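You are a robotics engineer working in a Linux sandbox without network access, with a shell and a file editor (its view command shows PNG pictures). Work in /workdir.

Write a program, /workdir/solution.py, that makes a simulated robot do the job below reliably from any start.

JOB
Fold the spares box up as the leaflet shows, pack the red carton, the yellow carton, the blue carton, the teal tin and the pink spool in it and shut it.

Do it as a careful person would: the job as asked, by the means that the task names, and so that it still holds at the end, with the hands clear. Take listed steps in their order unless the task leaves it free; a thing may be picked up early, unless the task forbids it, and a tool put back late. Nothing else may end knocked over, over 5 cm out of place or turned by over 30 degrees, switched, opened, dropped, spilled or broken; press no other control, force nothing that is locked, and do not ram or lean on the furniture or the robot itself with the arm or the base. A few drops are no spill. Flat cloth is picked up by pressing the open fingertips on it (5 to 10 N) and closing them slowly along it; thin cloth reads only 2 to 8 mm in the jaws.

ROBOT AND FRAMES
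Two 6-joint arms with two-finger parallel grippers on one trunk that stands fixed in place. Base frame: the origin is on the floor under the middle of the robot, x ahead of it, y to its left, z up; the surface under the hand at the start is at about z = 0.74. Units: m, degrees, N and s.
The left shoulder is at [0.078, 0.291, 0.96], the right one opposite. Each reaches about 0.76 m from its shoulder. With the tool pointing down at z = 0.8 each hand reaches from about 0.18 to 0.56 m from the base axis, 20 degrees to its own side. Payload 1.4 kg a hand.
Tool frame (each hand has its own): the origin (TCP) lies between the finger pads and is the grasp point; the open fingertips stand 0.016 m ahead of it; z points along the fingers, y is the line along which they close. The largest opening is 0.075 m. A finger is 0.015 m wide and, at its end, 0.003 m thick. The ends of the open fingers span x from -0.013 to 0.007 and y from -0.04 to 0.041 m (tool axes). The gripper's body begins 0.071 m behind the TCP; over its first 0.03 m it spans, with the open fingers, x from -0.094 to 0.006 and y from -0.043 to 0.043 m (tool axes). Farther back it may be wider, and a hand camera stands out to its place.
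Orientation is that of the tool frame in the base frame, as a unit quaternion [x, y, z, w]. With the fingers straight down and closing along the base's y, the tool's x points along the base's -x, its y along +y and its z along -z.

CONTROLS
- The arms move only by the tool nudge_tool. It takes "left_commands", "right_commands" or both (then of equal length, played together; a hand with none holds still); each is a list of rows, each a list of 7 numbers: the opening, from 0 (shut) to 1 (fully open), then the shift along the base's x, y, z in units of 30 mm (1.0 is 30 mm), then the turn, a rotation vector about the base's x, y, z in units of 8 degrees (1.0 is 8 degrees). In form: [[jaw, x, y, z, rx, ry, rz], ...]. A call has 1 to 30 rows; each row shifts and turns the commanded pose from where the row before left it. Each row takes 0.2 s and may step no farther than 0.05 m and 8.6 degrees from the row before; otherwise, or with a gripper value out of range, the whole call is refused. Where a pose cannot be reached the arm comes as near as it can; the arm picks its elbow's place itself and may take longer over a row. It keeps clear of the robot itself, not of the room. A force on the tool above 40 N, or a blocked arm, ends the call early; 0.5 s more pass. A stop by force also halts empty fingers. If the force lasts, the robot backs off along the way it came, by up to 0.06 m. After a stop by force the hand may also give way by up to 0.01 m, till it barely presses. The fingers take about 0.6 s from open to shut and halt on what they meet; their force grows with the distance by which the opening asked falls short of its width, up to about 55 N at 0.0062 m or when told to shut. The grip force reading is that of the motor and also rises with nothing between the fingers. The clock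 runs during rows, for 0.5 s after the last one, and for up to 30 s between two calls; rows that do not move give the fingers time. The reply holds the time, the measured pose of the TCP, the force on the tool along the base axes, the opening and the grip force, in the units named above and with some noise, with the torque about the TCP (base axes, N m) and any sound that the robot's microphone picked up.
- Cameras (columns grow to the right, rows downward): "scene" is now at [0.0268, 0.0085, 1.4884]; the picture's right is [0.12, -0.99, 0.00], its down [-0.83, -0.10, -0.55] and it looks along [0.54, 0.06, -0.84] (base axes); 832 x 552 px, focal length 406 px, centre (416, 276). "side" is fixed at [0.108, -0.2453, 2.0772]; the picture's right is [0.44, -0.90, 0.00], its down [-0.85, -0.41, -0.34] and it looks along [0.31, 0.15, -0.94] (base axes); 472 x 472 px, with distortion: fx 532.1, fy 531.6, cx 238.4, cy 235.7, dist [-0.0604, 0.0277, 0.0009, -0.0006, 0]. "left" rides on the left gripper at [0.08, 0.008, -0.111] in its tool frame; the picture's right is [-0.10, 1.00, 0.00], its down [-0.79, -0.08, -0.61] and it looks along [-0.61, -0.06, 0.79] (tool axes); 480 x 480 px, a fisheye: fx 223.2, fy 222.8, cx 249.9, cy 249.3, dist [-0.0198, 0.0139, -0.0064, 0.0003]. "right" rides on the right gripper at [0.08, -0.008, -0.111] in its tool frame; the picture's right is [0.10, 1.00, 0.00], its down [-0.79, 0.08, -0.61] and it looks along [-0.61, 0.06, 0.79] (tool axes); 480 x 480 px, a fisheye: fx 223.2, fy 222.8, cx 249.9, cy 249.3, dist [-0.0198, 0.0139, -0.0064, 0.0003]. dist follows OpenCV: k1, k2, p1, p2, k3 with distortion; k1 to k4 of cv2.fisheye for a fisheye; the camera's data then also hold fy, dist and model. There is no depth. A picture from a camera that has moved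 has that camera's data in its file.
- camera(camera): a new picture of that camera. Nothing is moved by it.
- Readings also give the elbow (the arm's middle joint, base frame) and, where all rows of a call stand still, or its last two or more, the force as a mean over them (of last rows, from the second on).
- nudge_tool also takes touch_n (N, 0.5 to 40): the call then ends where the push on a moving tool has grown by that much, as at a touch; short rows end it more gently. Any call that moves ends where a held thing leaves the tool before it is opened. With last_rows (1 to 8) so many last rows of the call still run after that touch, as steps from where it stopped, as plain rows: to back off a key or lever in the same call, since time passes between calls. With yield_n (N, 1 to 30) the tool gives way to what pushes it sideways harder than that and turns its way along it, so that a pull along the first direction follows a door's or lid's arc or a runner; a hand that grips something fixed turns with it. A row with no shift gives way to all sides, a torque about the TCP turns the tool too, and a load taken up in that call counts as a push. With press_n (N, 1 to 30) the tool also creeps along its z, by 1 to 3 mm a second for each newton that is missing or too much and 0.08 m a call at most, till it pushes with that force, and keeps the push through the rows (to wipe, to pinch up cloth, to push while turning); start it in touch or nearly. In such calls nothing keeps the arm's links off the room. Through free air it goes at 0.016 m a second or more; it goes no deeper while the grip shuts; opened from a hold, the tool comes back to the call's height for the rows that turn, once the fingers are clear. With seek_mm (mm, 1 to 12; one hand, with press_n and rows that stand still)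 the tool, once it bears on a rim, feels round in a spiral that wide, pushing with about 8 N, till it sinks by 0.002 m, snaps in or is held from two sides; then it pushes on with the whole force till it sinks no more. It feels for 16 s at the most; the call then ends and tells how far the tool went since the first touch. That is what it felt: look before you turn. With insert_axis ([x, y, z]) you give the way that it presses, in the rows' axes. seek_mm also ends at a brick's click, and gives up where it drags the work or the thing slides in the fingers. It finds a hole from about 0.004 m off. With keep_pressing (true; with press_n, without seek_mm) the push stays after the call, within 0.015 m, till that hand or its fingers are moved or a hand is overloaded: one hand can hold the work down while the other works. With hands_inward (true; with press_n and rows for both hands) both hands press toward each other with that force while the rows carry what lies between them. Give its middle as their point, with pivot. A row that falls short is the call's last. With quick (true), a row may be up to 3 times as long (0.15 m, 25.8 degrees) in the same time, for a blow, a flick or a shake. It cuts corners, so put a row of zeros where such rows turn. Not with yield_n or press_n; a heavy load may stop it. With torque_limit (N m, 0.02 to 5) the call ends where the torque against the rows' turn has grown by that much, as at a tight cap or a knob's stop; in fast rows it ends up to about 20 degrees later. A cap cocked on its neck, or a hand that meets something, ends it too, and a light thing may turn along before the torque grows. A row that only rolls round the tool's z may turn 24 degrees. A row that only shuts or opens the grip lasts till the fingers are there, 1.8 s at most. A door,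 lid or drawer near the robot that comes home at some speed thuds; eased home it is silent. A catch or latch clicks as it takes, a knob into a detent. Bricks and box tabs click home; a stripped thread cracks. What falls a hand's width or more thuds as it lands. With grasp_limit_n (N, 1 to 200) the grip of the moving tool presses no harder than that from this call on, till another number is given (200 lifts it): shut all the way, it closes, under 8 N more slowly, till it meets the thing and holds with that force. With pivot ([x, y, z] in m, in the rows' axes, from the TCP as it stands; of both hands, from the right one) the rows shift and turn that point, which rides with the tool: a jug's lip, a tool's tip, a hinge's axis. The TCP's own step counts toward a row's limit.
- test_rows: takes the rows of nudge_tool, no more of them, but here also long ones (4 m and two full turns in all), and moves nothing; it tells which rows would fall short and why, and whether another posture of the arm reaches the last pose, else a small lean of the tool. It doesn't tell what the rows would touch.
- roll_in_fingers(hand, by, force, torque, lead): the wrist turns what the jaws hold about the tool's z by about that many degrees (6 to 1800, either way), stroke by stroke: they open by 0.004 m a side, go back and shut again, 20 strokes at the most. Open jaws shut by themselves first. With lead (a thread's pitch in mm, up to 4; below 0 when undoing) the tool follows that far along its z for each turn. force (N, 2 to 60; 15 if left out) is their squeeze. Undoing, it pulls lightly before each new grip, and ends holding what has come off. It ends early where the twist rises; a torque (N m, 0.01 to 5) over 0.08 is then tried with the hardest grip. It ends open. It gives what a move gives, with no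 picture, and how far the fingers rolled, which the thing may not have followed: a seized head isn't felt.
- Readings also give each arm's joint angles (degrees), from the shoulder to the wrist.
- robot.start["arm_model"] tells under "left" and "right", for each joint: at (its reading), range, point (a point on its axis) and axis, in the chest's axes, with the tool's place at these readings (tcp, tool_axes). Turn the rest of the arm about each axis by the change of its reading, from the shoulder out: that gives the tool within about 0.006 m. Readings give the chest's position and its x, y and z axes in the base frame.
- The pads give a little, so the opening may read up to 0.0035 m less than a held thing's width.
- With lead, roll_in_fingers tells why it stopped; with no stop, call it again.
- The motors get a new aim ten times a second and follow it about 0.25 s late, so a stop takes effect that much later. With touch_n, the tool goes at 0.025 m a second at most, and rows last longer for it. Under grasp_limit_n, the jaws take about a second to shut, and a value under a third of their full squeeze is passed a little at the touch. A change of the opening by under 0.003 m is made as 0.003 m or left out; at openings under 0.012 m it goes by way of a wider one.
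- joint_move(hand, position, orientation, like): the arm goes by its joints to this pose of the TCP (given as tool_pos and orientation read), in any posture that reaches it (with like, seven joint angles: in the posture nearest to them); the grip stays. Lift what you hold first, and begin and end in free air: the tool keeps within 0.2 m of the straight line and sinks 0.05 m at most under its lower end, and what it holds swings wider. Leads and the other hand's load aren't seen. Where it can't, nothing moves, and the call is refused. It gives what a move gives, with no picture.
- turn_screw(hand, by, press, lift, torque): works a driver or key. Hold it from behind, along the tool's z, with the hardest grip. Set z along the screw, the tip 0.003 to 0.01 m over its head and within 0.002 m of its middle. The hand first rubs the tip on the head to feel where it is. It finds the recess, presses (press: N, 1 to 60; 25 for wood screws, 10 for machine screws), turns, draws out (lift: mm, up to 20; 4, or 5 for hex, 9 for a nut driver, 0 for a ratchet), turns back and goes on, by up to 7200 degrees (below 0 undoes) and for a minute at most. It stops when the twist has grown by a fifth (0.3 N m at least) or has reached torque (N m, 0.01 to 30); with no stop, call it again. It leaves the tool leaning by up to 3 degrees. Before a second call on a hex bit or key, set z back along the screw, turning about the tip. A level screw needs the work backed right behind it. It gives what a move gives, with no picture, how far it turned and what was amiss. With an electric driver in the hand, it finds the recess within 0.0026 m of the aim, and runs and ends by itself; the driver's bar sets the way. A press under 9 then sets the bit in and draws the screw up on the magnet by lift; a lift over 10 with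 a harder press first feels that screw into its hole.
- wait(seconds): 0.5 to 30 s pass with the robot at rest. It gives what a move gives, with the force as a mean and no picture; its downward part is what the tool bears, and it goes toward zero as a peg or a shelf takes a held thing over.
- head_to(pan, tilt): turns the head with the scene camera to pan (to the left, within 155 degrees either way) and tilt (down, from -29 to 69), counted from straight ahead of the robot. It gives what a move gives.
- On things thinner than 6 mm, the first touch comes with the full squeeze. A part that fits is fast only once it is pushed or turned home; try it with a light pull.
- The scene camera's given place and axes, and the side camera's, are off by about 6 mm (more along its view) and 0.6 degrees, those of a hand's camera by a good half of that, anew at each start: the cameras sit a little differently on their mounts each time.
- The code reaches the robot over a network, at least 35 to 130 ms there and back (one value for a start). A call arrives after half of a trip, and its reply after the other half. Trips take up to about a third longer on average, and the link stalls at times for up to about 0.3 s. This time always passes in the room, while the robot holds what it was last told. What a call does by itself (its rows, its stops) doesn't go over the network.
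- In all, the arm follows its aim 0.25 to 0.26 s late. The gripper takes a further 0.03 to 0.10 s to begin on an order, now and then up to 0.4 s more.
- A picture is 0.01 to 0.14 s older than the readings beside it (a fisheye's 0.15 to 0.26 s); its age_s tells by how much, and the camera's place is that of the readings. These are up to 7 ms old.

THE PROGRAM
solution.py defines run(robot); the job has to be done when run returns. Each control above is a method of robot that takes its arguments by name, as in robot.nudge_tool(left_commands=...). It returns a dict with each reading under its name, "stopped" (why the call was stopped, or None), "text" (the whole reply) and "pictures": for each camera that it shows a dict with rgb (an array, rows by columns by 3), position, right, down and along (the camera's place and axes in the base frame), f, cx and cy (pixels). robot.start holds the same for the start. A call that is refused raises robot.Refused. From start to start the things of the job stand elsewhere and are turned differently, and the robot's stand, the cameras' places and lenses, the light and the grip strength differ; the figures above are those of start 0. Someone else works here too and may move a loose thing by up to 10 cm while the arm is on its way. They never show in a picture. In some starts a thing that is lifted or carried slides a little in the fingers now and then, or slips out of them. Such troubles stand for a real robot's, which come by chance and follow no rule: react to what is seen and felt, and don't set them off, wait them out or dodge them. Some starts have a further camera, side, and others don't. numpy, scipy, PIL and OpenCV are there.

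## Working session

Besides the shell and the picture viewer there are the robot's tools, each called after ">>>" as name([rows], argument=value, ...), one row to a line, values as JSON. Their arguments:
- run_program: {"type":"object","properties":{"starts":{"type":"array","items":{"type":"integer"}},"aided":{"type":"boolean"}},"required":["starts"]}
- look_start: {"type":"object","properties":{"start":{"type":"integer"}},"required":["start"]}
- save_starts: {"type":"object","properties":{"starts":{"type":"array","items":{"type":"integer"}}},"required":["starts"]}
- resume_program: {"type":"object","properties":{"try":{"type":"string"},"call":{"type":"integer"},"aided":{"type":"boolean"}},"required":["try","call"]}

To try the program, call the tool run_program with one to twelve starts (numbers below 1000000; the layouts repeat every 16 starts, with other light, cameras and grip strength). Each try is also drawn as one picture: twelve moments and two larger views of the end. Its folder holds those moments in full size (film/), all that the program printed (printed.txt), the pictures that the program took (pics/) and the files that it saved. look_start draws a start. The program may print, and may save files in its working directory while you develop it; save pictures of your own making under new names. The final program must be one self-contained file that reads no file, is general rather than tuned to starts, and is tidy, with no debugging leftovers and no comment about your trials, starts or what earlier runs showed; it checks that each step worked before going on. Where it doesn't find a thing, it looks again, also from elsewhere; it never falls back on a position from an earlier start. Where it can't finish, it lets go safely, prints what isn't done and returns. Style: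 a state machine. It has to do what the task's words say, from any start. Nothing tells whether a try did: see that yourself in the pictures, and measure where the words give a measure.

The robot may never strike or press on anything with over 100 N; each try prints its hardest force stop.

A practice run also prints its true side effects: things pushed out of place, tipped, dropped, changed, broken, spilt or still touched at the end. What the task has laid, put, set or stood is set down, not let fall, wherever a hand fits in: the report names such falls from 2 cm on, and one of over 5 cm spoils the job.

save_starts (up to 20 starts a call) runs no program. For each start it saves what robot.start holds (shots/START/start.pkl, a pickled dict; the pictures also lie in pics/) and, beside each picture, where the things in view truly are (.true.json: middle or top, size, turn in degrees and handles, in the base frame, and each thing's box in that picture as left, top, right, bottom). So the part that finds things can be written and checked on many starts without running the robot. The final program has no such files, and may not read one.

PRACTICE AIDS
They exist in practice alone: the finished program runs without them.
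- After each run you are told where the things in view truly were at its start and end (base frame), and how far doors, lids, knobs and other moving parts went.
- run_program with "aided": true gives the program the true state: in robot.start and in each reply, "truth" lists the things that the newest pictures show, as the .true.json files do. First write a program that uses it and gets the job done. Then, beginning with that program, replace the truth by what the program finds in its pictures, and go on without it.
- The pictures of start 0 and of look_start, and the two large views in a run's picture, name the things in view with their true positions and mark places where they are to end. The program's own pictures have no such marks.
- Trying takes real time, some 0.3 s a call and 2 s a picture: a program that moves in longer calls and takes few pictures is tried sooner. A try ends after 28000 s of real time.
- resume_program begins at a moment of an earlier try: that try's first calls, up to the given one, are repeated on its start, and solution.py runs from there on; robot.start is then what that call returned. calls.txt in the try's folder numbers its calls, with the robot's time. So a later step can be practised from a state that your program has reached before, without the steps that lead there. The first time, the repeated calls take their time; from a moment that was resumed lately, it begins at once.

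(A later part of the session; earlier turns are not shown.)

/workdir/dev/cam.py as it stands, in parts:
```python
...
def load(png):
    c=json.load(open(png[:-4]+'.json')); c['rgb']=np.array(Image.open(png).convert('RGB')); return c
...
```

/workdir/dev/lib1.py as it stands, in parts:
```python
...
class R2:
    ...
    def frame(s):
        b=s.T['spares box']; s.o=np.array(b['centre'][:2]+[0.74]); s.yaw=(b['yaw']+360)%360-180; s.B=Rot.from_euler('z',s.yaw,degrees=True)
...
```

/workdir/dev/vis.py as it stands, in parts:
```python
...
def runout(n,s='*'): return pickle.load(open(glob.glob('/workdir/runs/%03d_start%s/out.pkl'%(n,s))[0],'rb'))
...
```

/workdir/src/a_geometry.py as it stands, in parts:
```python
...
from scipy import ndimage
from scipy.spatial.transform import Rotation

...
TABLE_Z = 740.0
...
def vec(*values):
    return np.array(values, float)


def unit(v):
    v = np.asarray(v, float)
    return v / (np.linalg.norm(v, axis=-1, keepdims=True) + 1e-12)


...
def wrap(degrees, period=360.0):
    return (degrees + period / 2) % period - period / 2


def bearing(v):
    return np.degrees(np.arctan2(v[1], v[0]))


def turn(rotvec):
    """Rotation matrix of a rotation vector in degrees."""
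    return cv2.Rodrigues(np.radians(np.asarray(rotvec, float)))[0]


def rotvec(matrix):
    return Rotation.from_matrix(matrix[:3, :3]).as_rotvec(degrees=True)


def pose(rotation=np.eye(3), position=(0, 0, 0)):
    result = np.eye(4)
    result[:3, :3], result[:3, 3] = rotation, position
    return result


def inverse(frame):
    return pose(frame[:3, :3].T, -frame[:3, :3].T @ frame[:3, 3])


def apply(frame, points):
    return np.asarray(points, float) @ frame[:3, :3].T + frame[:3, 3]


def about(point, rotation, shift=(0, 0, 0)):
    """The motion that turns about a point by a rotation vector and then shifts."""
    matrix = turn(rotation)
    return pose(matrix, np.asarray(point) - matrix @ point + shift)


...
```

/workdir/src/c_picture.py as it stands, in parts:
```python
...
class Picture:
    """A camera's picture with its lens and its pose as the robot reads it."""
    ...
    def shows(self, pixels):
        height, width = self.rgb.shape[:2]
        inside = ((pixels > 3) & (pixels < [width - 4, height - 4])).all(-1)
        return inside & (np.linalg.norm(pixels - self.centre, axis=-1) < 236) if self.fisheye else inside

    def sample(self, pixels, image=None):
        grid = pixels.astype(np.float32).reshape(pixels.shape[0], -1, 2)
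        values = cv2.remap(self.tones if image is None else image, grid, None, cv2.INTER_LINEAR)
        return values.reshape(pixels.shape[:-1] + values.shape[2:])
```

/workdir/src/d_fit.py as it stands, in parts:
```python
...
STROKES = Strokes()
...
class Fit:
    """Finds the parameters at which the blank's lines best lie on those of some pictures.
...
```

View /tmp/a.png

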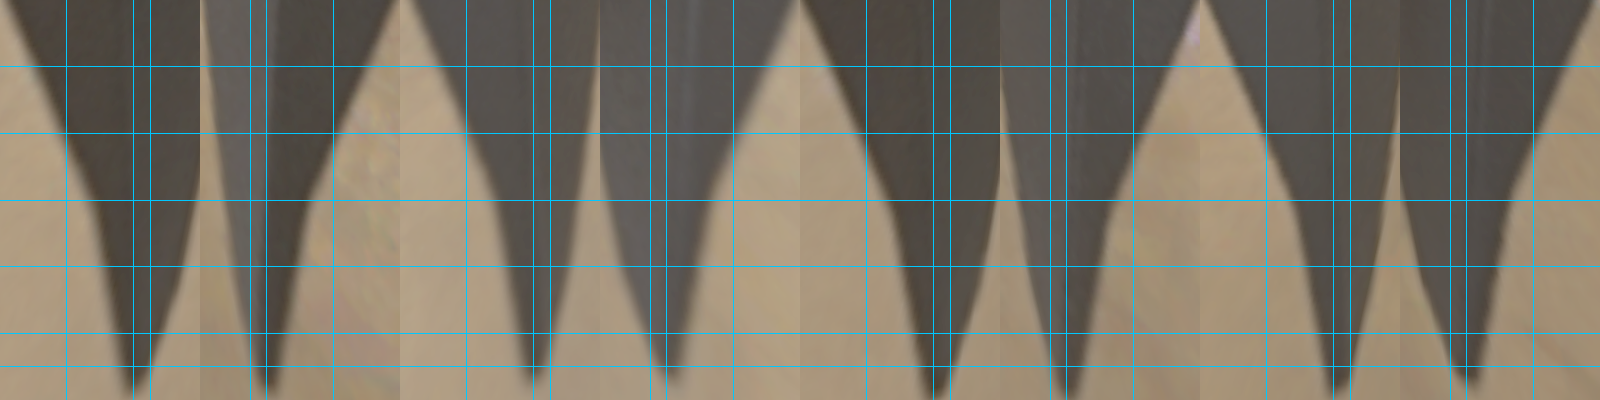

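```bash
cd /workdir/src
cat > e_arm.py <<'E'
# ---------------------------------------------------------------- an arm

OPEN = 75.0
TIP = vec(0, 0, 15.5)
STIFFNESS = vec(80, 80, 80, 10, 10, 10) * 1000 * np.pi / 180  # N mm per degree
JOINTS = [0, 1, 3, 4, 5, 6]


class Goal:
    """Puts a point of the tool (anchor) at a place, with the tool's axes, its opening and the force it exerts."""

    def __init__(self, place, axes, opening=0.0, anchor=TIP, force=(0, 0, 0)):
        self.place, self.axes, self.opening = np.array(place, float), axes, float(opening)
        self.anchor, self.force = np.array(anchor, float), np.array(force, float)

    @property
    def tool(self):
        return pose(self.axes, self.place - self.axes @ self.anchor)

    def but(self, shift=(0, 0, 0), **changes):
        return Goal(**{**vars(self), "place": self.place + shift, **changes})

    def moved(self, frame):
        rotation = frame[:3, :3]
        return self.but(place=apply(frame, self.place), axes=rotation @ self.axes, force=rotation @ self.force)

    def toward(self, other, share):
        def mix(a, b):
            return a + (b - a) * share
        axes = turn(rotvec(other.axes @ self.axes.T) * share) @ self.axes
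        return Goal(mix(self.place, other.place), axes, mix(self.opening, other.opening),
                    mix(self.anchor, other.anchor), mix(self.force, other.force))


class Arm:
    """One arm's kinematics, and the errors that lie between its readings and its true pose."""
    # joint offsets, turn and shift of the camera on its mount, turn and shift of the whole arm
    ERROR_SPREAD = vec(2, 2, 2, 3, 3, 3, 0.4, 0.4, 0.4, 3, 3, 4, 1, 1, 1, 10, 10, 10)
    WORK_CENTRE = vec(420, -100, TABLE_Z)

    def __init__(self, name, start):
        model = start["arm_model"][name]
        chest = pose(np.array(start["chest axes"], float).T, 1000 * np.array(start["chest position"]))
        self.name = name
        self.zero = np.array(model["at"])[JOINTS]
        self.limits = np.array(model["range"])[JOINTS].T
        self.points = apply(chest, 1000 * np.array(model["point"])[JOINTS])
        self.axes = unit(np.array(model["axis"])[JOINTS]) @ chest[:3, :3].T
        tool_axes = Rotation.from_matrix(np.array(model["tool_axes"]).T).as_matrix()
        self.home = chest @ pose(tool_axes, 1000 * np.array(model["tcp"]))
        self.errors = np.zeros(18)
        self.read(start)
        self.nominal_mount = inverse(self.chain(self.joints)[0]) @ Picture(start["pictures"][name]).pose
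        self.aim_here(self.width)

    def chain(self, joints):
        """The tool's pose and each joint's point and axis."""
        rotation, shift = np.eye(3), np.zeros(3)
        points, axes = np.empty((6, 3)), np.empty((6, 3))
        for i in range(6):
            points[i], axes[i] = rotation @ self.points[i] + shift, rotation @ self.axes[i]
            rotation = rotation @ turn(self.axes[i] * (joints[i] - self.zero[i]))
            shift = points[i] - rotation @ self.points[i]
        return pose(rotation, shift) @ self.home, points, axes

    def solve(self, tool, joints):
        """Joint angles for a tool pose, whatever the limits, and how far they fall short of it."""
        for _ in range(25):
            now, points, axes = self.chain(joints)
            miss = np.r_[tool[:3, 3] - now[:3, 3], 200 * cv2.Rodrigues(tool[:3, :3] @ now[:3, :3].T)[0].ravel()]
            if miss @ miss < 1e-4:
                break
            slopes = np.hstack([np.cross(axes, now[:3, 3] - points), 200 * axes])
            step = np.degrees(np.linalg.solve(slopes @ slopes.T + 20 * np.eye(6), slopes @ miss))
            joints = joints + step * min(1, 25 / np.abs(step).max())
            joints[2] = max(joints[2], 18)
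        return joints, np.linalg.norm(miss)

    def read(self, reply):
        def value(key):
            return np.array(reply[f"{self.name}_{key}"], float)
        reading = pose(Rotation.from_quat(value("orientation")).as_matrix(), 1000 * value("tool_pos"))
        self.joints = self.solve(reading, value("joint angles")[JOINTS])[0]
        self.width, self.grip, self.force = 1000 * float(value("grip_width")), float(value("grip_force")), value("ft_force")

    def aim_here(self, opening):
        """Takes the measured pose as the commanded one."""
        self.aim = self.joints.copy()
        self.goal = Goal(self.at(), self.tool[:3, :3], min(opening, OPEN))

    def true_tool(self, joints, errors):
        return about(self.WORK_CENTRE, errors[12:15], errors[15:]) @ self.chain(joints + errors[:6])[0]

    def mount(self, errors):
        return self.nominal_mount @ pose(turn(errors[6:9]), errors[9:12])

    @property
    def tool(self):
        return self.true_tool(self.joints, self.errors)

    @property
    def camera(self):
        return self.tool @ self.mount(self.errors)

    def at(self, anchor=TIP):
        return apply(self.tool, anchor)

    def posture(self, goal, seed=None):
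        """The joint aims for a goal, and by how many degrees they stay clear of the limits."""
        goal = goal.moved(inverse(about(self.WORK_CENTRE, self.errors[12:15], self.errors[15:])))
        if seed is None:
            swing = wrap(bearing(goal.place - self.points[0]) - bearing(self.points[3] - self.points[0]))
            seed = vec(self.zero[0] + swing * self.axes[0, 2], 45, 85, 30, 90, 0)
        joints, miss = self.solve(goal.tool, seed + self.errors[:6])
        _, points, axes = self.chain(joints)
        aim = joints - self.errors[:6] + np.cross(axes, goal.place - points) @ goal.force / STIFFNESS
        room = min((aim - self.limits[0]).min(), (self.limits[1] - aim).min(), (aim[2] - 24) / 2)
        return aim, room - miss

    def calibrate(self, views, finger_marks):
        """Fits the errors to camera poses seen at some postures and to where the own fingers show."""
        picture, points, pixels, across = finger_marks

        def misfit(errors):
            mount = self.mount(errors)
            parts = [errors / self.ERROR_SPREAD,
                     ((picture.pixels(apply(inverse(mount), points)) - pixels) * across).sum(1) / 0.6]
            for joints, camera in views:
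                told, seen = self.true_tool(joints, errors), camera @ inverse(mount)
                below = vec(*seen[:2, 3], TABLE_Z)
                motion = told @ inverse(seen)
                parts += [(apply(motion, below) - below) / 0.7, rotvec(motion) / 0.3]
            return np.concatenate(parts)
        result = least_squares(misfit, self.errors, loss="soft_l1", f_scale=2.0, x_scale=self.ERROR_SPREAD)
        self.errors = result.x
        return np.sqrt(np.mean(result.fun[18:] ** 2))


def find_fingers(pictures, mount):
    """Points on the open fingers' outline, where a hand's pictures show them, and the outline's normals there."""
    picture = pictures[0]
    red = cv2.GaussianBlur(np.median([p.rgb[..., 0] for p in pictures], axis=0).astype(np.float32), (0, 0), 0.7)
    outline = [(5.7, np.interp(z, (-42.5, -12.6, 13.5), (57.5, 44.3, 40.2)), z) for z in (-36, -28, -20, -6, 0, 5, 10)]
    points = np.array([vec(x, s * y, z) for s in (-1, 1) for x, y, z in outline + [(5.2, 39, 15.5)] * 4])
    outward = np.array([n for s in (-1, 1) for n in [s * Y] * len(outline) + [Z] * 4])

    def show(places):
        return picture.pixels(apply(inverse(mount), places))
    across = unit(show(points + outward) - show(points))
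    shifts = np.mgrid[-9:9.1:0.75, -8:8.1:0.5, -9:9.1:0.75].reshape(3, -1).T
    shown = show(points + shifts[:, None])
    contrast = picture.sample(shown + 1.5 * across, red) - picture.sample(shown - 1.5 * across, red)
    pixels = shown[contrast.sum(1).argmax()]
    offsets = np.arange(-3, 3.1, 0.25)
    rise = np.maximum(np.gradient(picture.sample(pixels[:, None] + across[:, None] * offsets[:, None], red), axis=1), 1e-3) ** 3
    return picture, points, pixels + across * (rise @ offsets / rise.sum(1))[:, None], across


E
sed -i 's/^from scipy.spatial.transform import Rotation/from scipy.optimize import least_squares\nfrom scipy.spatial.transform import Rotation/' a_geometry.py
cat >> d_fit.py <<'E'
def top_view(picture, camera, height, origin, size, pitch):
    """The picture's tones on a level plane, rows along x and columns along y, and where they are known."""
    x, y = np.mgrid[:size[0], :size[1]] * pitch + np.reshape(origin, (2, 1, 1))
    points = apply(inverse(camera), np.dstack([x, y, np.full(x.shape, height)]))
    pixels = picture.pixels(points)
    return picture.sample(pixels), picture.shows(pixels) & (picture.fisheye | (points[..., 2] > 1))


def find_blank(picture):
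    """A rough pose of the flat blank, from the pattern of its creases in the scene camera's picture."""
    origin, pitch, size = vec(-100, -900), 2.0, (540, 900)
    tones, known = top_view(picture, picture.pose, TABLE_Z + CARD, origin, size, pitch)
    warm = cv2.GaussianBlur(tones[..., 1] + tones[..., 2], (0, 0), 1.5)
    even = ndimage.minimum_filter(known, 9) & (ndimage.morphological_gradient(warm, 7) < 0.15)
    xx, xy, yy = (ndimage.gaussian_filter(tones[..., 0], 1.1, order=order, truncate=6) for order in ((2, 0), (1, 1), (0, 2)))
    middles, halves = (v[STROKES.kind == "c", :2] for v in (STROKES.middle, STROKES.half))
    best = (-np.inf, None)
    for yaw in np.arange(-60, 60, 1.0):
        plane = turn(Z * yaw)[:2, :2]
        total = 0
        for k in (0, 1):
            along, (a, b) = plane[:, k], plane[:, 1 - k]
            stroke = np.zeros((21, 21), np.uint8)
            cv2.line(stroke, *(tuple(np.int32(160 + 150 * s * along[::-1])) for s in (-1, 1)), 255, 1, cv2.LINE_AA, 4)
            ridge = np.clip(a * a * xx + 2 * a * b * xy + b * b * yy, -0.02, 0.02) * even
            ridge = np.maximum(cv2.filter2D(ridge.astype(np.float32), -1, stroke / stroke.sum()), 0) ** 2
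            ridge = cv2.GaussianBlur(ridge, (0, 0), 1.0) - cv2.GaussianBlur(ridge, (0, 0), 4.0)
            ridge = np.pad(ridge, 180)
            for i, j in np.int32(180.5 + middles[np.abs(halves[:, k]) > 1] @ plane.T / pitch):
                total = total + ridge[i:i + size[0], j:j + size[1]]
        if total.max() > best[0]:
            cell = np.unravel_index(total.argmax(), size)
            best = (total.max(), pose(turn(Z * yaw), (*(origin + pitch * np.array(cell)), TABLE_Z)))
    return best[1]


E
cd ../dev; cat > t5.py <<'E'
from vis import *
import json
for s in range(16):
    d=pickle.load(open(f'../shots/{s}/start.pkl','rb')); b=json.load(open(f'../shots/{s}/pics/000_side.true.json'))['things'][0]
    p=Picture(d['pictures']['scene']); t=time.time(); B=find_blank(p); cam=inverse(B)@p.pose
    f=Fit([p],lambda x:([about((0,-80,0),x[:3],x[3:])@cam],{}),[.6,.6,1,3,3,8])
    print(s,(B[:2,3]-1000*np.array(b['centre'][:2])),round(wrap(bearing(B[:,0])-b['yaw']-180)),f.matched,'%.2f %.1fs'%(f.share,time.time()-t),end=' | ')
print()
D=pickle.load(open('/tmp/D.pkl','rb'))
for (s,h),L in D.items():
    out=runout(9,s); A=Arm(h,pickle.load(open(f'../shots/{s%16}/start.pkl','rb')))
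    for n in (18,6):
        views=[];P=[]
        for d in L[-n:]:
            A.read(out[d['i']]['last']); views.append((A.joints,d['cam']))
            if A.width>74: P.append(Picture(out[d['i']]['pictures'][h]))
        A.errors=np.zeros(18); fm=find_fingers(P,A.nominal_mount); e=A.calibrate(views,fm); r=[]
        for d in L: A.read(out[d['i']]['last']); r.append(A.at()-apply(d['cam']@inverse(A.mount(A.errors)),TIP))
        print(s,h,n,'%.2f'%e,A.errors,np.sqrt(np.mean(np.square(r),0)))
    print(((fm[0].pixels(apply(inverse(A.mount(A.errors)),fm[1]))-fm[2])*fm[3]).sum(1)[np.r_[0:8,11:19]])
E
python3 t5.py
```

```text
0 [0. 5.] 0 136 0.97 6.5s | 1 [-8. -1.] -1 61 1.00 6.6s | 2 [-7. -2.] 0 98 0.94 6.6s | 3 [-6. -1.] -1 122 0.95 6.4s | 4 [ 2. -2.] -1 102 0.94 6.2s | 5 [-20. -10.] -1 116 0.93 6.2s | 6 [-6.  4.] 0 134 0.97 6.4s | 7 [ 2. -9.] 1 129 0.95 6.6s | 8 [-4. -5.] 1 113 0.97 6.7s | 9 [-8. -3.] 0 119 0.94 6.6s | 10 [ 1. -1.] 0 140 0.96 6.3s | 11 [7. 7.] 0 145 0.99 6.2s | 12 [3. 3.] 0 119 0.94 6.2s | 13 [-2.  2.] 0 102 0.96 6.2s | 14 [-10.  -2.] 0 131 0.83 6.4s | 15 [ 3. -1.] 0 139 0.93 6.3s | 
11 left 18 0.86 [-0.2  1.2  0.2 -1.7 -1.1  0.8  0.4  0.1 -0.3  0.4  3.1 -4.8  0.  -1.1 -0.  -2.6  4.3  9.1] [0.7 0.8 0.8]
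11 left 6 0.72 [-0.3  1.1 -0.5 -0.9 -1.2  0.9  0.3 -0.  -0.1  0.7  2.8 -4.4  0.1 -1.   0.  -3.9  5.6  6.1] [0.8 1.5 0.8]
[-0.3 -0.4 -0.6 -0.1  0.   0.3  0.3 -0.1 -0.  -0.3 -0.5 -0.3  0.1  0.1  0.5 -0.1]
11 right 18 1.15 [ 1.   0.2  0.2  3.7  3.4 -0.5 -0.2  0.   0.1  0.5  0.   6.2  0.4 -0.5  0.3 15.3  6.2  1.4] [1.2 1.1 0.7]
11 right 6 0.83 [ 1.2 -0.1  0.2  3.6  3.3 -0.3 -0.1 -0.1  0.1  0.8  0.4  4.7  0.3 -0.   0.4 14.1  4.4 -1.5] [1.1 1.3 0.7]
[ 0.3  0.1 -0.3 -0.5 -0.3 -0.2 -0.1 -0.1 -0.  -0.1 -0.7 -0.4 -0.  -0.1  0.3 -0.1]
22 left 18 0.74 [ 0.5  1.1  0.  -1.9  2.1  2.9 -0.2 -0.1  0.2 -3.8  1.  -0.3 -0.3 -1.3  0.2 -4.4 -0.1  9.8] [0.6 0.6 0.6]
22 left 6 0.57 [ 0.7  1.2  0.2 -2.3  2.3  2.9 -0.1  0.1  0.3 -4.4  1.2 -0.1 -0.5 -1.   0.1 -4.9  0.5 10.9] [0.7 0.6 0.8]
[ 0.6  0.  -0.2 -0.5 -0.3 -0.1  0.1 -0.   0.7  0.2 -0.4 -0.5 -0.2 -0.3 -0.1 -0.1]
22 right 18 1.03 [-0.1  0.8  0.2 -0.5 -0.6  2.1 -0.1 -0.2 -0.3  1.4 -0.8  6.6  0.  -1.1  0.1  2.3 -1.1  6. ] [0.7 0.8 0.8]
22 right 6 0.56 [-0.1  0.4  0.6 -1.  -0.6  2.2 -0.1 -0.1 -0.4  1.3 -1.   6.9  0.1 -0.9  0.1  1.3 -1.1  5.4] [0.7 1.  1. ]
[-0.1 -0.3 -0.7 -0.2  0.1  0.3  0.4 -0.1  0.3 -0.  -0.6 -0.5  0.   0.3  0.4  0.1]
```

```bash
cd /workdir/src; cat > f_rig.py <<'E'
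# ---------------------------------------------------------------- the robot

HANDS = ("left", "right")
DECK_EDGE, DECK_TOP = 168.0, 855.0


class Trouble(Exception):
    """A step went wrong."""


def stance(yaw=0.0, pitch=0.0, roll=0.0):
    """Tool axes: straight down with the camera behind, turned by roll, tips swung ahead by pitch, all turned by yaw."""
    return turn(Z * yaw) @ turn(-Y * pitch) @ turn(Z * roll) @ np.diag([-1.0, 1.0, -1.0])


def hand_points(opening):
    """Corners of the hand in the tool frame."""
    w = opening / 2
    half = [(6, w + 3, 15), (-7, w + 3, 15), (6, w + 7, -13), (-33, w + 7, -13), (6, w + 26, -55), (-60, w + 26, -55),
            (-94, w + 10, -48), (8, max(43, w + 26), -75), (-94, 43, -75), (-92, 20, -102), (98, 24, -116), (82, 24, -98),
            (70, 24, -133), (30, 8, -111), (-15, 30, -130), (-15, 30, -190), (-75, 30, -190)]
    return np.array([(x, s * y, z) for x, y, z in half for s in (-1, 1)], float)


def deck_gap(goal):
    points = apply(goal.tool, hand_points(goal.opening))
    return np.maximum(points[:, 0] - DECK_EDGE, points[:, 2] - DECK_TOP).min()


class Rig:
    """Moves the hands to true poses and takes pictures."""

    def __init__(self, robot):
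        self.robot = robot
        self.arms = {hand: Arm(hand, robot.start) for hand in HANDS}
        self.heard = ""

    def call(self, control, **arguments):
        reply = getattr(self.robot, control)(**arguments)
        if "left_tool_pos" in reply:
            for arm in self.arms.values():
                arm.read(reply)
        return reply

    def picture(self, camera):
        return Picture(self.call("camera", camera=camera)["pictures"][camera])

    def face(self, place):
        """Turns the head toward a place."""
        sight = np.asarray(place) - 1000 * np.asarray(self.robot.start["pictures"]["scene"]["position"])
        tilt = bearing((np.hypot(*sight[:2]), -sight[2]))
        self.call("head_to", pan=float(bearing(sight)), tilt=float(min(tilt, 68)))

    def move(self, paths, speed=120.0, rest=0, free=False, **options):
        """Takes each hand through its goals, at a speed in mm/s: in straight lines or, if free, by its joints."""
        paths = {hand: path if isinstance(path, list) else [path] for hand, path in paths.items()}
        tracks = {hand: [(self.arms[hand].aim, self.arms[hand].goal)] for hand in paths}
        for leg in range(max(map(len, paths.values()))):
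            legs, count = {}, 1
            for hand, path in paths.items():
                (aim, start), end = tracks[hand][-1], path[min(leg, len(path) - 1)]
                end_aim, room = self.arms[hand].posture(end, None if free else aim)
                if room < -0.5:
                    raise Trouble(f"the {hand} hand can't reach its place")
                way = np.linalg.norm(apply(self.arms[hand].chain(end_aim)[0] - self.arms[hand].chain(aim)[0], TIP))
                way = max(way, abs(end.opening - start.opening) / 2, 3.5 * np.abs(end_aim - aim).max(),
                          4.5 * np.linalg.norm(rotvec(end.axes @ start.axes.T)))
                legs[hand], count = (aim, start, end_aim, end), max(count, int(np.ceil(way / (0.2 * speed))))
            for hand, (aim, start, end_aim, end) in legs.items():
                for share in np.arange(1, count + 1) / count:
                    goal = start.toward(end, share)
                    joints = aim + (end_aim - aim) * share
                    tracks[hand].append((joints if free else self.arms[hand].posture(goal, joints)[0], goal))
        return self.play({hand: track + track[-1:] * rest for hand, track in tracks.items()}, options)

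    def rows(self, hand, track):
        arm = self.arms[hand]
        poses = [arm.chain(np.clip(joints, *arm.limits))[0] for joints, _ in track]
        return np.array([[np.clip(goal.opening / OPEN, 0, 1), *(b[:3, 3] - a[:3, 3]) / 30, *rotvec(b @ inverse(a)) / 8]
                         for a, b, (_, goal) in zip(poses, poses[1:], track[1:])])

    def play(self, tracks, options):
        """Sends tracks of joint aims as rows; tells whether they ran to their end."""
        rows = {hand: self.rows(hand, track) for hand, track in tracks.items()}
        steps = np.vstack(list(rows.values()))
        if np.linalg.norm(steps[:, 1:4], axis=1).max() > 1.6 or np.linalg.norm(steps[:, 4:], axis=1).max() > 1.06:
            return self.play({hand: track[:1] + [step for a, b in zip(track, track[1:]) for step in (((a[0] + b[0]) / 2, b[1]), b)]
                              for hand, track in tracks.items()}, options)
        total = len(steps) // len(rows)
        for first in range(0, total, 30):
            reply = self.call("nudge_tool", **{f"{hand}_commands": rows[hand][first:first + 30].tolist() for hand in rows}, **options)
            self.heard += reply["text"]
            for hand, track in tracks.items():
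                arm = self.arms[hand]
                joints, arm.goal = track[min(first + 30, total)]
                arm.aim = np.clip(joints, *arm.limits)
                if reply["stopped"] or f"{hand} hand out of reach" in reply["text"]:
                    arm.aim_here(arm.width if reply["stopped"] and arm.grip < 3 else arm.goal.opening)
            if "out of reach" in reply["text"]:
                raise Trouble("a hand fell short of its way")
            if reply["stopped"]:
                if "touch_n" in options:
                    return False
                raise Trouble(reply["stopped"])
        return True


E
cat > g_job.py <<'E'
# ---------------------------------------------------------------- the job

PARKED = {"left": Goal((290, 450, 930), stance(30, 15), OPEN), "right": Goal((230, -570, 950), stance(-55, 20), OPEN)}


class Job:
    def __init__(self, robot):
        self.rig = Rig(robot)
        self.arms = self.rig.arms
        self.box = None
        self.angles = dict.fromkeys(NAMES[1:], 0.0)
        self.head_error = np.eye(4)

    def survey(self):
        self.rig.move(PARKED, 150, free=True)
        self.rig.face((430, -200, TABLE_Z))
        picture = self.rig.picture("scene")
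        box = find_blank(picture)

        def placed(x):
            return box @ about((0, -80, 0), Z * x[0], (x[1], x[2], 0))
        fit = Fit([picture], lambda x: ([inverse(placed(x)) @ picture.pose @ pose(turn(x[3:6]), x[6:])], {}),
                  [1.5, 8, 8, 0.4, 0.4, 0.4, 3, 3, 6])
        self.box, self.head_error = placed(fit.x), pose(turn(fit.x[3:6]), fit.x[6:])

    def viewpoints(self, hand, count):
        """Well spread poses from which a hand's camera sees the flat blank."""
        arm, random, found = self.arms[hand], np.random.default_rng(0), []
        for _ in range(600):
            v = random.uniform(-40, 190) if hand == "left" else random.uniform(-300, 110)
            place = apply(self.box, (random.uniform(-90, 80), v, random.uniform(55, 110)))
            yaw = bearing(place - arm.points[0]) + random.uniform(-50, 50)
            goal = Goal(place, stance(yaw, random.uniform(0, 42), random.uniform(-75, 75)), OPEN)
            joints, room = arm.posture(goal)
            lowest = apply(goal.tool, hand_points(OPEN))[:, 2].min()
            if room > 8 and deck_gap(goal) > 40 and lowest > TABLE_Z + 50:
                found.append((joints, goal))
            if len(found) == 60:
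                break
        chosen = found[:1]
        while len(chosen) < min(count, len(found)):
            chosen.append(max(found, key=lambda a: min(np.linalg.norm((a[0] - b[0]) * [2, 1, 1, 1, 2, 0.7]) for b in chosen)))
        return [goal for _, goal in sorted(chosen, key=lambda a: a[0][5])]

    def calibrate(self):
        for hand, arm in self.arms.items():
            views, pictures = [], []
            for goal in self.viewpoints(hand, 8):
                self.rig.move({hand: goal}, 150, rest=2, free=True)
                pictures.append(self.rig.picture(hand))
                camera, tip = inverse(self.box) @ arm.camera, apply(inverse(self.box), arm.at())
                fit = Fit(pictures[-1:], lambda x: ([about(tip, x[:3], x[3:]) @ camera], {}), [3, 3, 3, 10, 10, 8])
                if fit.share > 0.65 and fit.matched > 40:
                    views.append((arm.joints, self.box @ fit.cameras[0]))
            e = arm.calibrate(views, find_fingers(pictures, arm.nominal_mount))
            log(hand, len(views), e, arm.errors)
            self.rig.move({hand: PARKED[hand]}, 150, free=True)
E
cat > ../dev/harness.py <<'E'

# ================= development harness
import pickle, base64, zlib, traceback
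np.set_printoptions(precision=1,suppress=True,linewidth=200)
LOG=open('log.txt','w')
def log(*a): print(*a,file=LOG,flush=True)
TN={'right side':'near side','left side':'far side','right front ear':'near front ear','left front ear':'far front ear','right back ear':'near back ear','left back ear':'far back ear','front wall':'front','wall top':'top','inner wall':'inner','back wall':'back','lid':'lid','right lid wing':'near wing','left lid wing':'far wing','lid flap':'flap'}
AB={'near side':'Sn','far side':'Sf','near front ear':'FEn','far front ear':'FEf','near back ear':'BEn','far back ear':'BEf','front':'FW','top':'WT','inner':'IW','back':'BW','lid':'L','near wing':'Wn','far wing':'Wf','flap':'Fl'}
class DEV:
    n=0; out=[]; T={}; cur={}; last=None; job=None; trace=[]
def I(v): return '['+' '.join('%d'%round(x) for x in v)+']'
def tang(n): return [t['now'] for k,t in DEV.T.items() if TN.get(k[11:])==n][0]
def truth():
    b=DEV.cur.get('spares box')
    return ' '.join('%s=%.0f'%(AB[TN[n[11:]]],t['now']) for n,t in sorted(DEV.cur.items()) if 'now' in t and abs(t['now'])>0.9)+(' box%s %d%s'%(I(1000*np.array(b['centre'])-[0,0,741.5]),wrap(b['yaw']+180),' tilt%d'%b['tilt'] if b['tilt'] else '') if b else '')
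def state(tag,*hands):
    j=DEV.job
    log(DEV.n,tag,*['%s%s F%s w%.1f g%.0f'%(h[0].upper(),apply(inverse(j.box),j.arms[h].at(j.arms[h].goal.anchor)),I(j.arms[h].force@j.box[:3,:3]),j.arms[h].width,j.arms[h].grip) for h in hands],truth())
_call=Rig.call
def call(self,control,**kw):
    DEV.n+=1
    r=_call(self,control,**kw)
    if 'truth' in r: DEV.cur={t['name']:t for t in r['truth']}; DEV.T.update(DEV.cur)
    if control=='camera':
        j=DEV.job; c=kw['camera']
        DEV.out.append(dict(r,n=DEV.n,last=DEV.last,box=j.box,angles=dict(j.angles),cam=j.arms[c].camera if c in j.arms else None,head=j.head_error,tools={h:(a.tool,a.width) for h,a in j.arms.items()}))
    else:
        DEV.last=r
        ex=[l for l in r['text'].split('\n') if not l.startswith(('time_s','left_','right_','chest','head','left joints','right joints'))]
        if ex: log('   !',DEV.n,ex)
    return r
Rig.call=call
_play=Rig.play
def play(self,tracks,options):
    r=_play(self,tracks,options)
    for h,t in tracks.items(): DEV.trace.append((h,np.array([x[0] for x in t]),self.arms[h].joints,t[-1][1].force))
    return r
Rig.play=play
def plain(o):
    if isinstance(o,(Goal,Arm)): return ('#obj',type(o).__name__,plain(vars(o)))
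    if isinstance(o,dict): return {k:plain(v) for k,v in o.items()}
    return o
def unplain(o):
    if isinstance(o,tuple) and len(o)==3 and isinstance(o[0],str) and o[0]=='#obj':
        x=object.__new__(globals()[o[1]]); vars(x).update(unplain(o[2])); return x
    if isinstance(o,dict): return {k:unplain(v) for k,v in o.items()}
    return o
def checkpoint(tag):
    pickle.dump(dict(n=DEV.n,T=DEV.T,job=plain({k:v for k,v in vars(DEV.job).items() if k!='rig'}),rig={k:v for k,v in vars(DEV.job.rig).items() if k not in('robot','arms','heard')}),open(f'ck_{DEV.n}.pkl','wb'))
    log('CHECKPOINT',DEV.n,tag,'t=%.0f'%(DEV.last or {}).get('time_s',0))
def run(robot):
    if RESUME:
        s=pickle.loads(zlib.decompress(base64.b64decode(RESUME))); j=object.__new__(Job); vars(j).update(unplain(s['job']))
        j.rig=object.__new__(Rig); vars(j.rig).update(s['rig'],robot=robot,arms=j.arms,heard=''); DEV.n=s['n']; DEV.T=s['T']
    else: j=Job(robot)
    DEV.job=j
    try: main(j)
    except Exception: log(traceback.format_exc()[-700:])
    pickle.dump(DEV.out,open('out.pkl','wb')); pickle.dump(DEV.trace,open('trace.pkl','wb'))
E
sed -i 's/        self.heard = ""/        self.head = 1000 * np.asarray(robot.start["pictures"]["scene"]["position"])\n        self.heard = ""/; s/sight = np.asarray(place) - 1000 \* np.asarray(self.robot.start\["pictures"\]\["scene"\]\["position"\])/sight = np.asarray(place) - self.head/' f_rig.py
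cat > ../mk.py <<'E'
#!/usr/bin/env python3
# mk.py EXPERIMENT.py [RUNPREFIX CALL]  -> solution.py = src + harness + experiment (defines main(j))
import sys,glob,base64,zlib
s=''.join(open(f).read() for f in sorted(glob.glob('/workdir/src/*.py')))+open('/workdir/dev/harness.py').read()+open(sys.argv[1]).read()
r=None
if len(sys.argv)>2: r=base64.b64encode(zlib.compress(open(glob.glob(f'/workdir/runs/{sys.argv[2]}*/ck_{sys.argv[3]}.pkl')[0],'rb').read())).decode()
open('/workdir/solution.py','w').write(s+f'\nRESUME={r!r}\n'); compile(s,'s','exec')
E
chmod +x ../mk.py; cat > ../lg <<'E'
#!/bin/bash
n=$(ls /workdir/runs | tail -1 | cut -c1-3); for d in /workdir/runs/${1:-$n}*; do echo "== $(basename $d)"; cat $d/log.txt; done
E
chmod +x ../lg; cd ..; mkdir -p exp; cat > exp/e1.py <<'E'
def main(j):
    if not RESUME:
        j.survey(); j.calibrate(); j.rig.face(apply(j.box,(0,0,0))); j.rig.picture('scene'); checkpoint('cal')
    h='right'; A=j.arms[h]
    def go(tag,g,speed=40,rest=0):
        j.rig.move({h:[x.moved(j.box) for x in (g if isinstance(g,list) else [g])]},speed,rest)
        if tag: state(tag,h)
    sg=np.sign(stance(0,0,90)[0,1])
    def G(u,z,tilt,w,N=0): return Goal((u,0,z),stance(0,tilt,90),w,(0,sg*w/2,15.5),(0,0,-N))
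    j.rig.move({h:G(-82,40,3,75).moved(j.box)},150,free=True)
    for N in (8,16):
        go('',G(-82,10,4,75),rest=2)
        go('touch',G(-82,2,4,75))
        go('press',G(-82,3,4,75,N))
        for w in (71,67,63): go('close',G(-82,3,4,w,N),rest=2)
        j.rig.picture(h)
        for t in (2,0,-2,-4,-7,-10,-15):
            go(f't{t}',G(-85,3,t,w,N))
        j.rig.picture(h)
        if tang('near side')>10: break
    else: return
    checkpoint('lifted')
    for t,w in ((25,59),(30,55),(35,50),(40,45)): go(f't{t}',G(-88,3,-t,w,N/2))
    j.rig.picture(h)
    go('open',G(-88,3,-t,75,N/2),rest=2)
    go('up',G(-88,80,-t,75))
    j.rig.call('wait',seconds=10); state('wait')
E
./mk.py exp/e1.py
```

```text
(no output)
```

>>> run_program(starts=[11], aided=true)

```text
start 11: the program ran to its end; ended at 118 s after 70 calls; force stops 0; side effects: spares is still touched; picture: runs/010_start11/film.png
truly, at the start (base frame, m): spares box middle [0.439, -0.161, 0.741], turned -179.0 degrees; red carton middle [0.283, 0.11, 0.751], turned -91.0 degrees; spares box inside top [0.439, -0.163, 0.743], turned -179.0 degrees; yellow carton middle [0.372, 0.09, 0.751], turned -105.0 degrees; blue carton middle [0.527, 0.086, 0.751], turned -97.0 degrees; teal tin middle [0.365, 0.164, 0.751], turned -97.0 degrees; pink spool middle [0.477, 0.172, 0.748], turned -100.0 degrees; spares box right side middle [0.313, -0.163, 0.741], turned to 0.0 degrees (shut 90.0, open 0.0); spares box right back ear middle [0.316, -0.279, 0.741], turned to 0.0 degrees (shut 90.0, open 0.0); spares box right front ear middle [0.311, -0.046, 0.741], turned to -0.0 degrees (shut 90.0, open 0.0); spares box back wall middle [0.442, -0.277, 0.741], turned to -0.0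 degrees (shut 90.0, open 0.0); spares box front wall middle [0.437, -0.045, 0.741], turned to -0.0 degrees (shut 90.0, open 0.0); spares box wall top middle [0.437, -0.017, 0.741], turned to -0.0 degrees (shut 90.0, open 0.0); spares box inner wall middle [0.436, 0.011, 0.741], turned to 0.0 degrees (shut 90.0, open 0.0); spares box left side middle [0.566, -0.159, 0.741], turned to 0.0 degrees (shut 90.0, open 0.0); spares box left back ear middle [0.568, -0.274, 0.741], turned to 0.0 degrees (shut 90.0, open 0.0)
truly, at the end (base frame, m): spares box middle [0.439, -0.161, 0.741], turned -179.0 degrees; red carton middle [0.283, 0.11, 0.751], turned -91.0 degrees; spares box inside top [0.439, -0.163, 0.743], turned -179.0 degrees; yellow carton middle [0.372, 0.09, 0.751], turned -105.0 degrees; blue carton middle [0.527, 0.086, 0.751], turned -97.0 degrees; teal tin middle [0.365, 0.164, 0.751], turned -97.0 degrees; pink spool middle [0.477, 0.172, 0.748], turned -100.0 degrees; spares box right side middle [0.312, -0.164, 0.742], turned to 0.4 degrees (shut 90.0, open 0.0); spares box right front ear middle [0.31, -0.046, 0.742], turned to 0.0 degrees (shut 90.0, open 0.0); spares box right back ear middle [0.315, -0.279, 0.742], turned to 0.0 degrees (shut 90.0, open 0.0); spares box front wall middle [0.436, -0.045, 0.742], turned to 0.0 degrees (shut 90.0, open 0.0); spares box back wall middle [0.441, -0.277, 0.741], turned to 0.0 degrees (shut 90.0, open 0.0); spares box wall top middle [0.436, -0.017, 0.742], turned to -0.0 degrees (shut 90.0, open 0.0); spares box inner wall middle [0.435, 0.01, 0.742], turned to -0.0 degrees (shut 90.0, open 0.0); spares box right lid wing middle [0.327, -0.394, 0.742], turned to 0.0 degrees (shut 90.0, open 0.0);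 spares box left side middle [0.565, -0.159, 0.742], turned to -0.0 degrees (shut 90.0, open 0.0)
truly, parts that move: spares box right side turns from 90 (shut) to 0 (open) degrees: 0 at the start, 0 to 6.8 on the way, 0.4 at the end; spares box right back ear turns from 90 (shut) to 0 (open) degrees: 0 at the start, 0 to 0 on the way, 0 at the end; spares box right front ear turns from 90 (shut) to 0 (open) degrees: -0 at the start, -0 to -0 on the way, 0 at the end; spares box back wall turns from 90 (shut) to 0 (open) degrees: -0 at the start, -0 to -0 on the way, 0 at the end; spares box front wall turns from 90 (shut) to 0 (open) degrees: -0 at the start, -0 to -0 on the way, 0 at the end; spares box wall top turns from 90 (shut) to 0 (open) degrees: -0 at the start, -0 to -0 on the way, -0 at the end; spares box inner wall turns from 90 (shut) to 0 (open) degrees: 0 at the start, 0 to 0 on the way, -0 at the end; spares box left side turns from 90 (shut) to 0 (open) degrees: 0 at the start, 0 to 0 on the way, -0 at the end
```

```bash
cd /workdir; ./lg
```

```text
== 010_start11
left 8 1.0416885117638552 [-0.5  0.7 -0.2 -1.3 -0.8  0.9  0.6  0.  -0.2  0.5  3.5 -4.4  0.1 -0.4 -0.1 -0.2  3.8  3.3]
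right 8 1.3052807545394474 [ 1.3  0.4  0.8  2.8  3.4 -0.7  0.1 -0.1  0.2  0.7  0.8  6.2  0.3 -0.2  0.6 23.9  4.9  4.5]
CHECKPOINT 39 cal t=80
42 touch R[-82.1   0.6   6.8] F[0 0 6] w75.0 g0  box[439 -161 0] 1
43 press R[-83.8   2.2   5.3] F[2 0 10] w74.8 g0  box[439 -161 0] 1
44 close R[-86.6   1.1   4.4] F[1 0 10] w70.6 g0  box[439 -161 0] 1
45 close R[-89.9   0.5   3.8] F[0 1 10] w66.5 g0  box[439 -161 0] 1
46 close R[-91.4   0.2   3.5] F[-2 -1 10] w62.4 g0  box[439 -161 0] 1
48 t2 R[-91.4   0.3   3.6] F[-2 0 7] w62.5 g0  box[439 -161 0] 1
49 t0 R[-91.4   0.2   3.4] F[-4 -1 9] w62.4 g0  box[439 -161 0] 1
50 t-2 R[-91.3   0.3   3.4] F[-4 0 6] w62.4 g0  box[439 -161 0] 1
51 t-4 R[-91.2   0.1   3.6] F[-2 0 11] w62.3 g0  box[439 -161 0] 1
52 t-7 R[-91.    0.2   3.3] F[-2 0 9] w62.4 g0  box[439 -161 0] 1
53 t-10 R[-90.8   0.1   3.6] F[-1 0 7] w62.3 g0  box[439 -161 0] 1
54 t-15 R[-90.6   0.1   3.7] F[-1 0 8] w62.3 g0  box[439 -161 0] 1
57 touch R[-82.1   1.    6.8] F[-1 0 3] w73.0 g0  box[440 -161 0] 1
58 press R[-84.5   2.8   3.5] F[3 0 16] w72.5 g0  box[440 -161 0] 1
59 close R[-86.    2.3   3.1] F[2 0 15] w72.6 g0  box[440 -161 0] 1
60 close R[-89.6   2.    2.5] F[1 1 17] w66.5 g0  box[439 -161 0] 1
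61 close R[-90.9   1.7   2.2] F[-1 1 16] w63.2 g4  box[439 -161 0] 1
63 t2 R[-90.8   1.2   2.2] F[-1 1 14] w63.2 g4 Sn=1 box[439 -161 0] 1
64 t0 R[-90.7   0.8   2.3] F[-1 0 16] w63.2 g4 Sn=3 box[439 -161 0] 1
65 t-2 R[-90.5   0.9   2.2] F[-3 0 14] w63.1 g4 Sn=6 box[439 -161 0] 1
66 t-4 R[-90.1   1.2   2.2] F[-3 0 15] w63.1 g4 Sn=7 box[439 -161 0] 1
67 t-7 R[-89.4   1.2   2.4] F[0 0 15] w62.3 g0  box[439 -161 0] 1
68 t-10 R[-89.5   1.7   2.5] F[-1 -1 14] w62.2 g0  box[439 -161 0] 1
69 t-15 R[-88.6   1.2   2.3] F[-3 0 15] w62.2 g0  box[439 -161 0] 1
```

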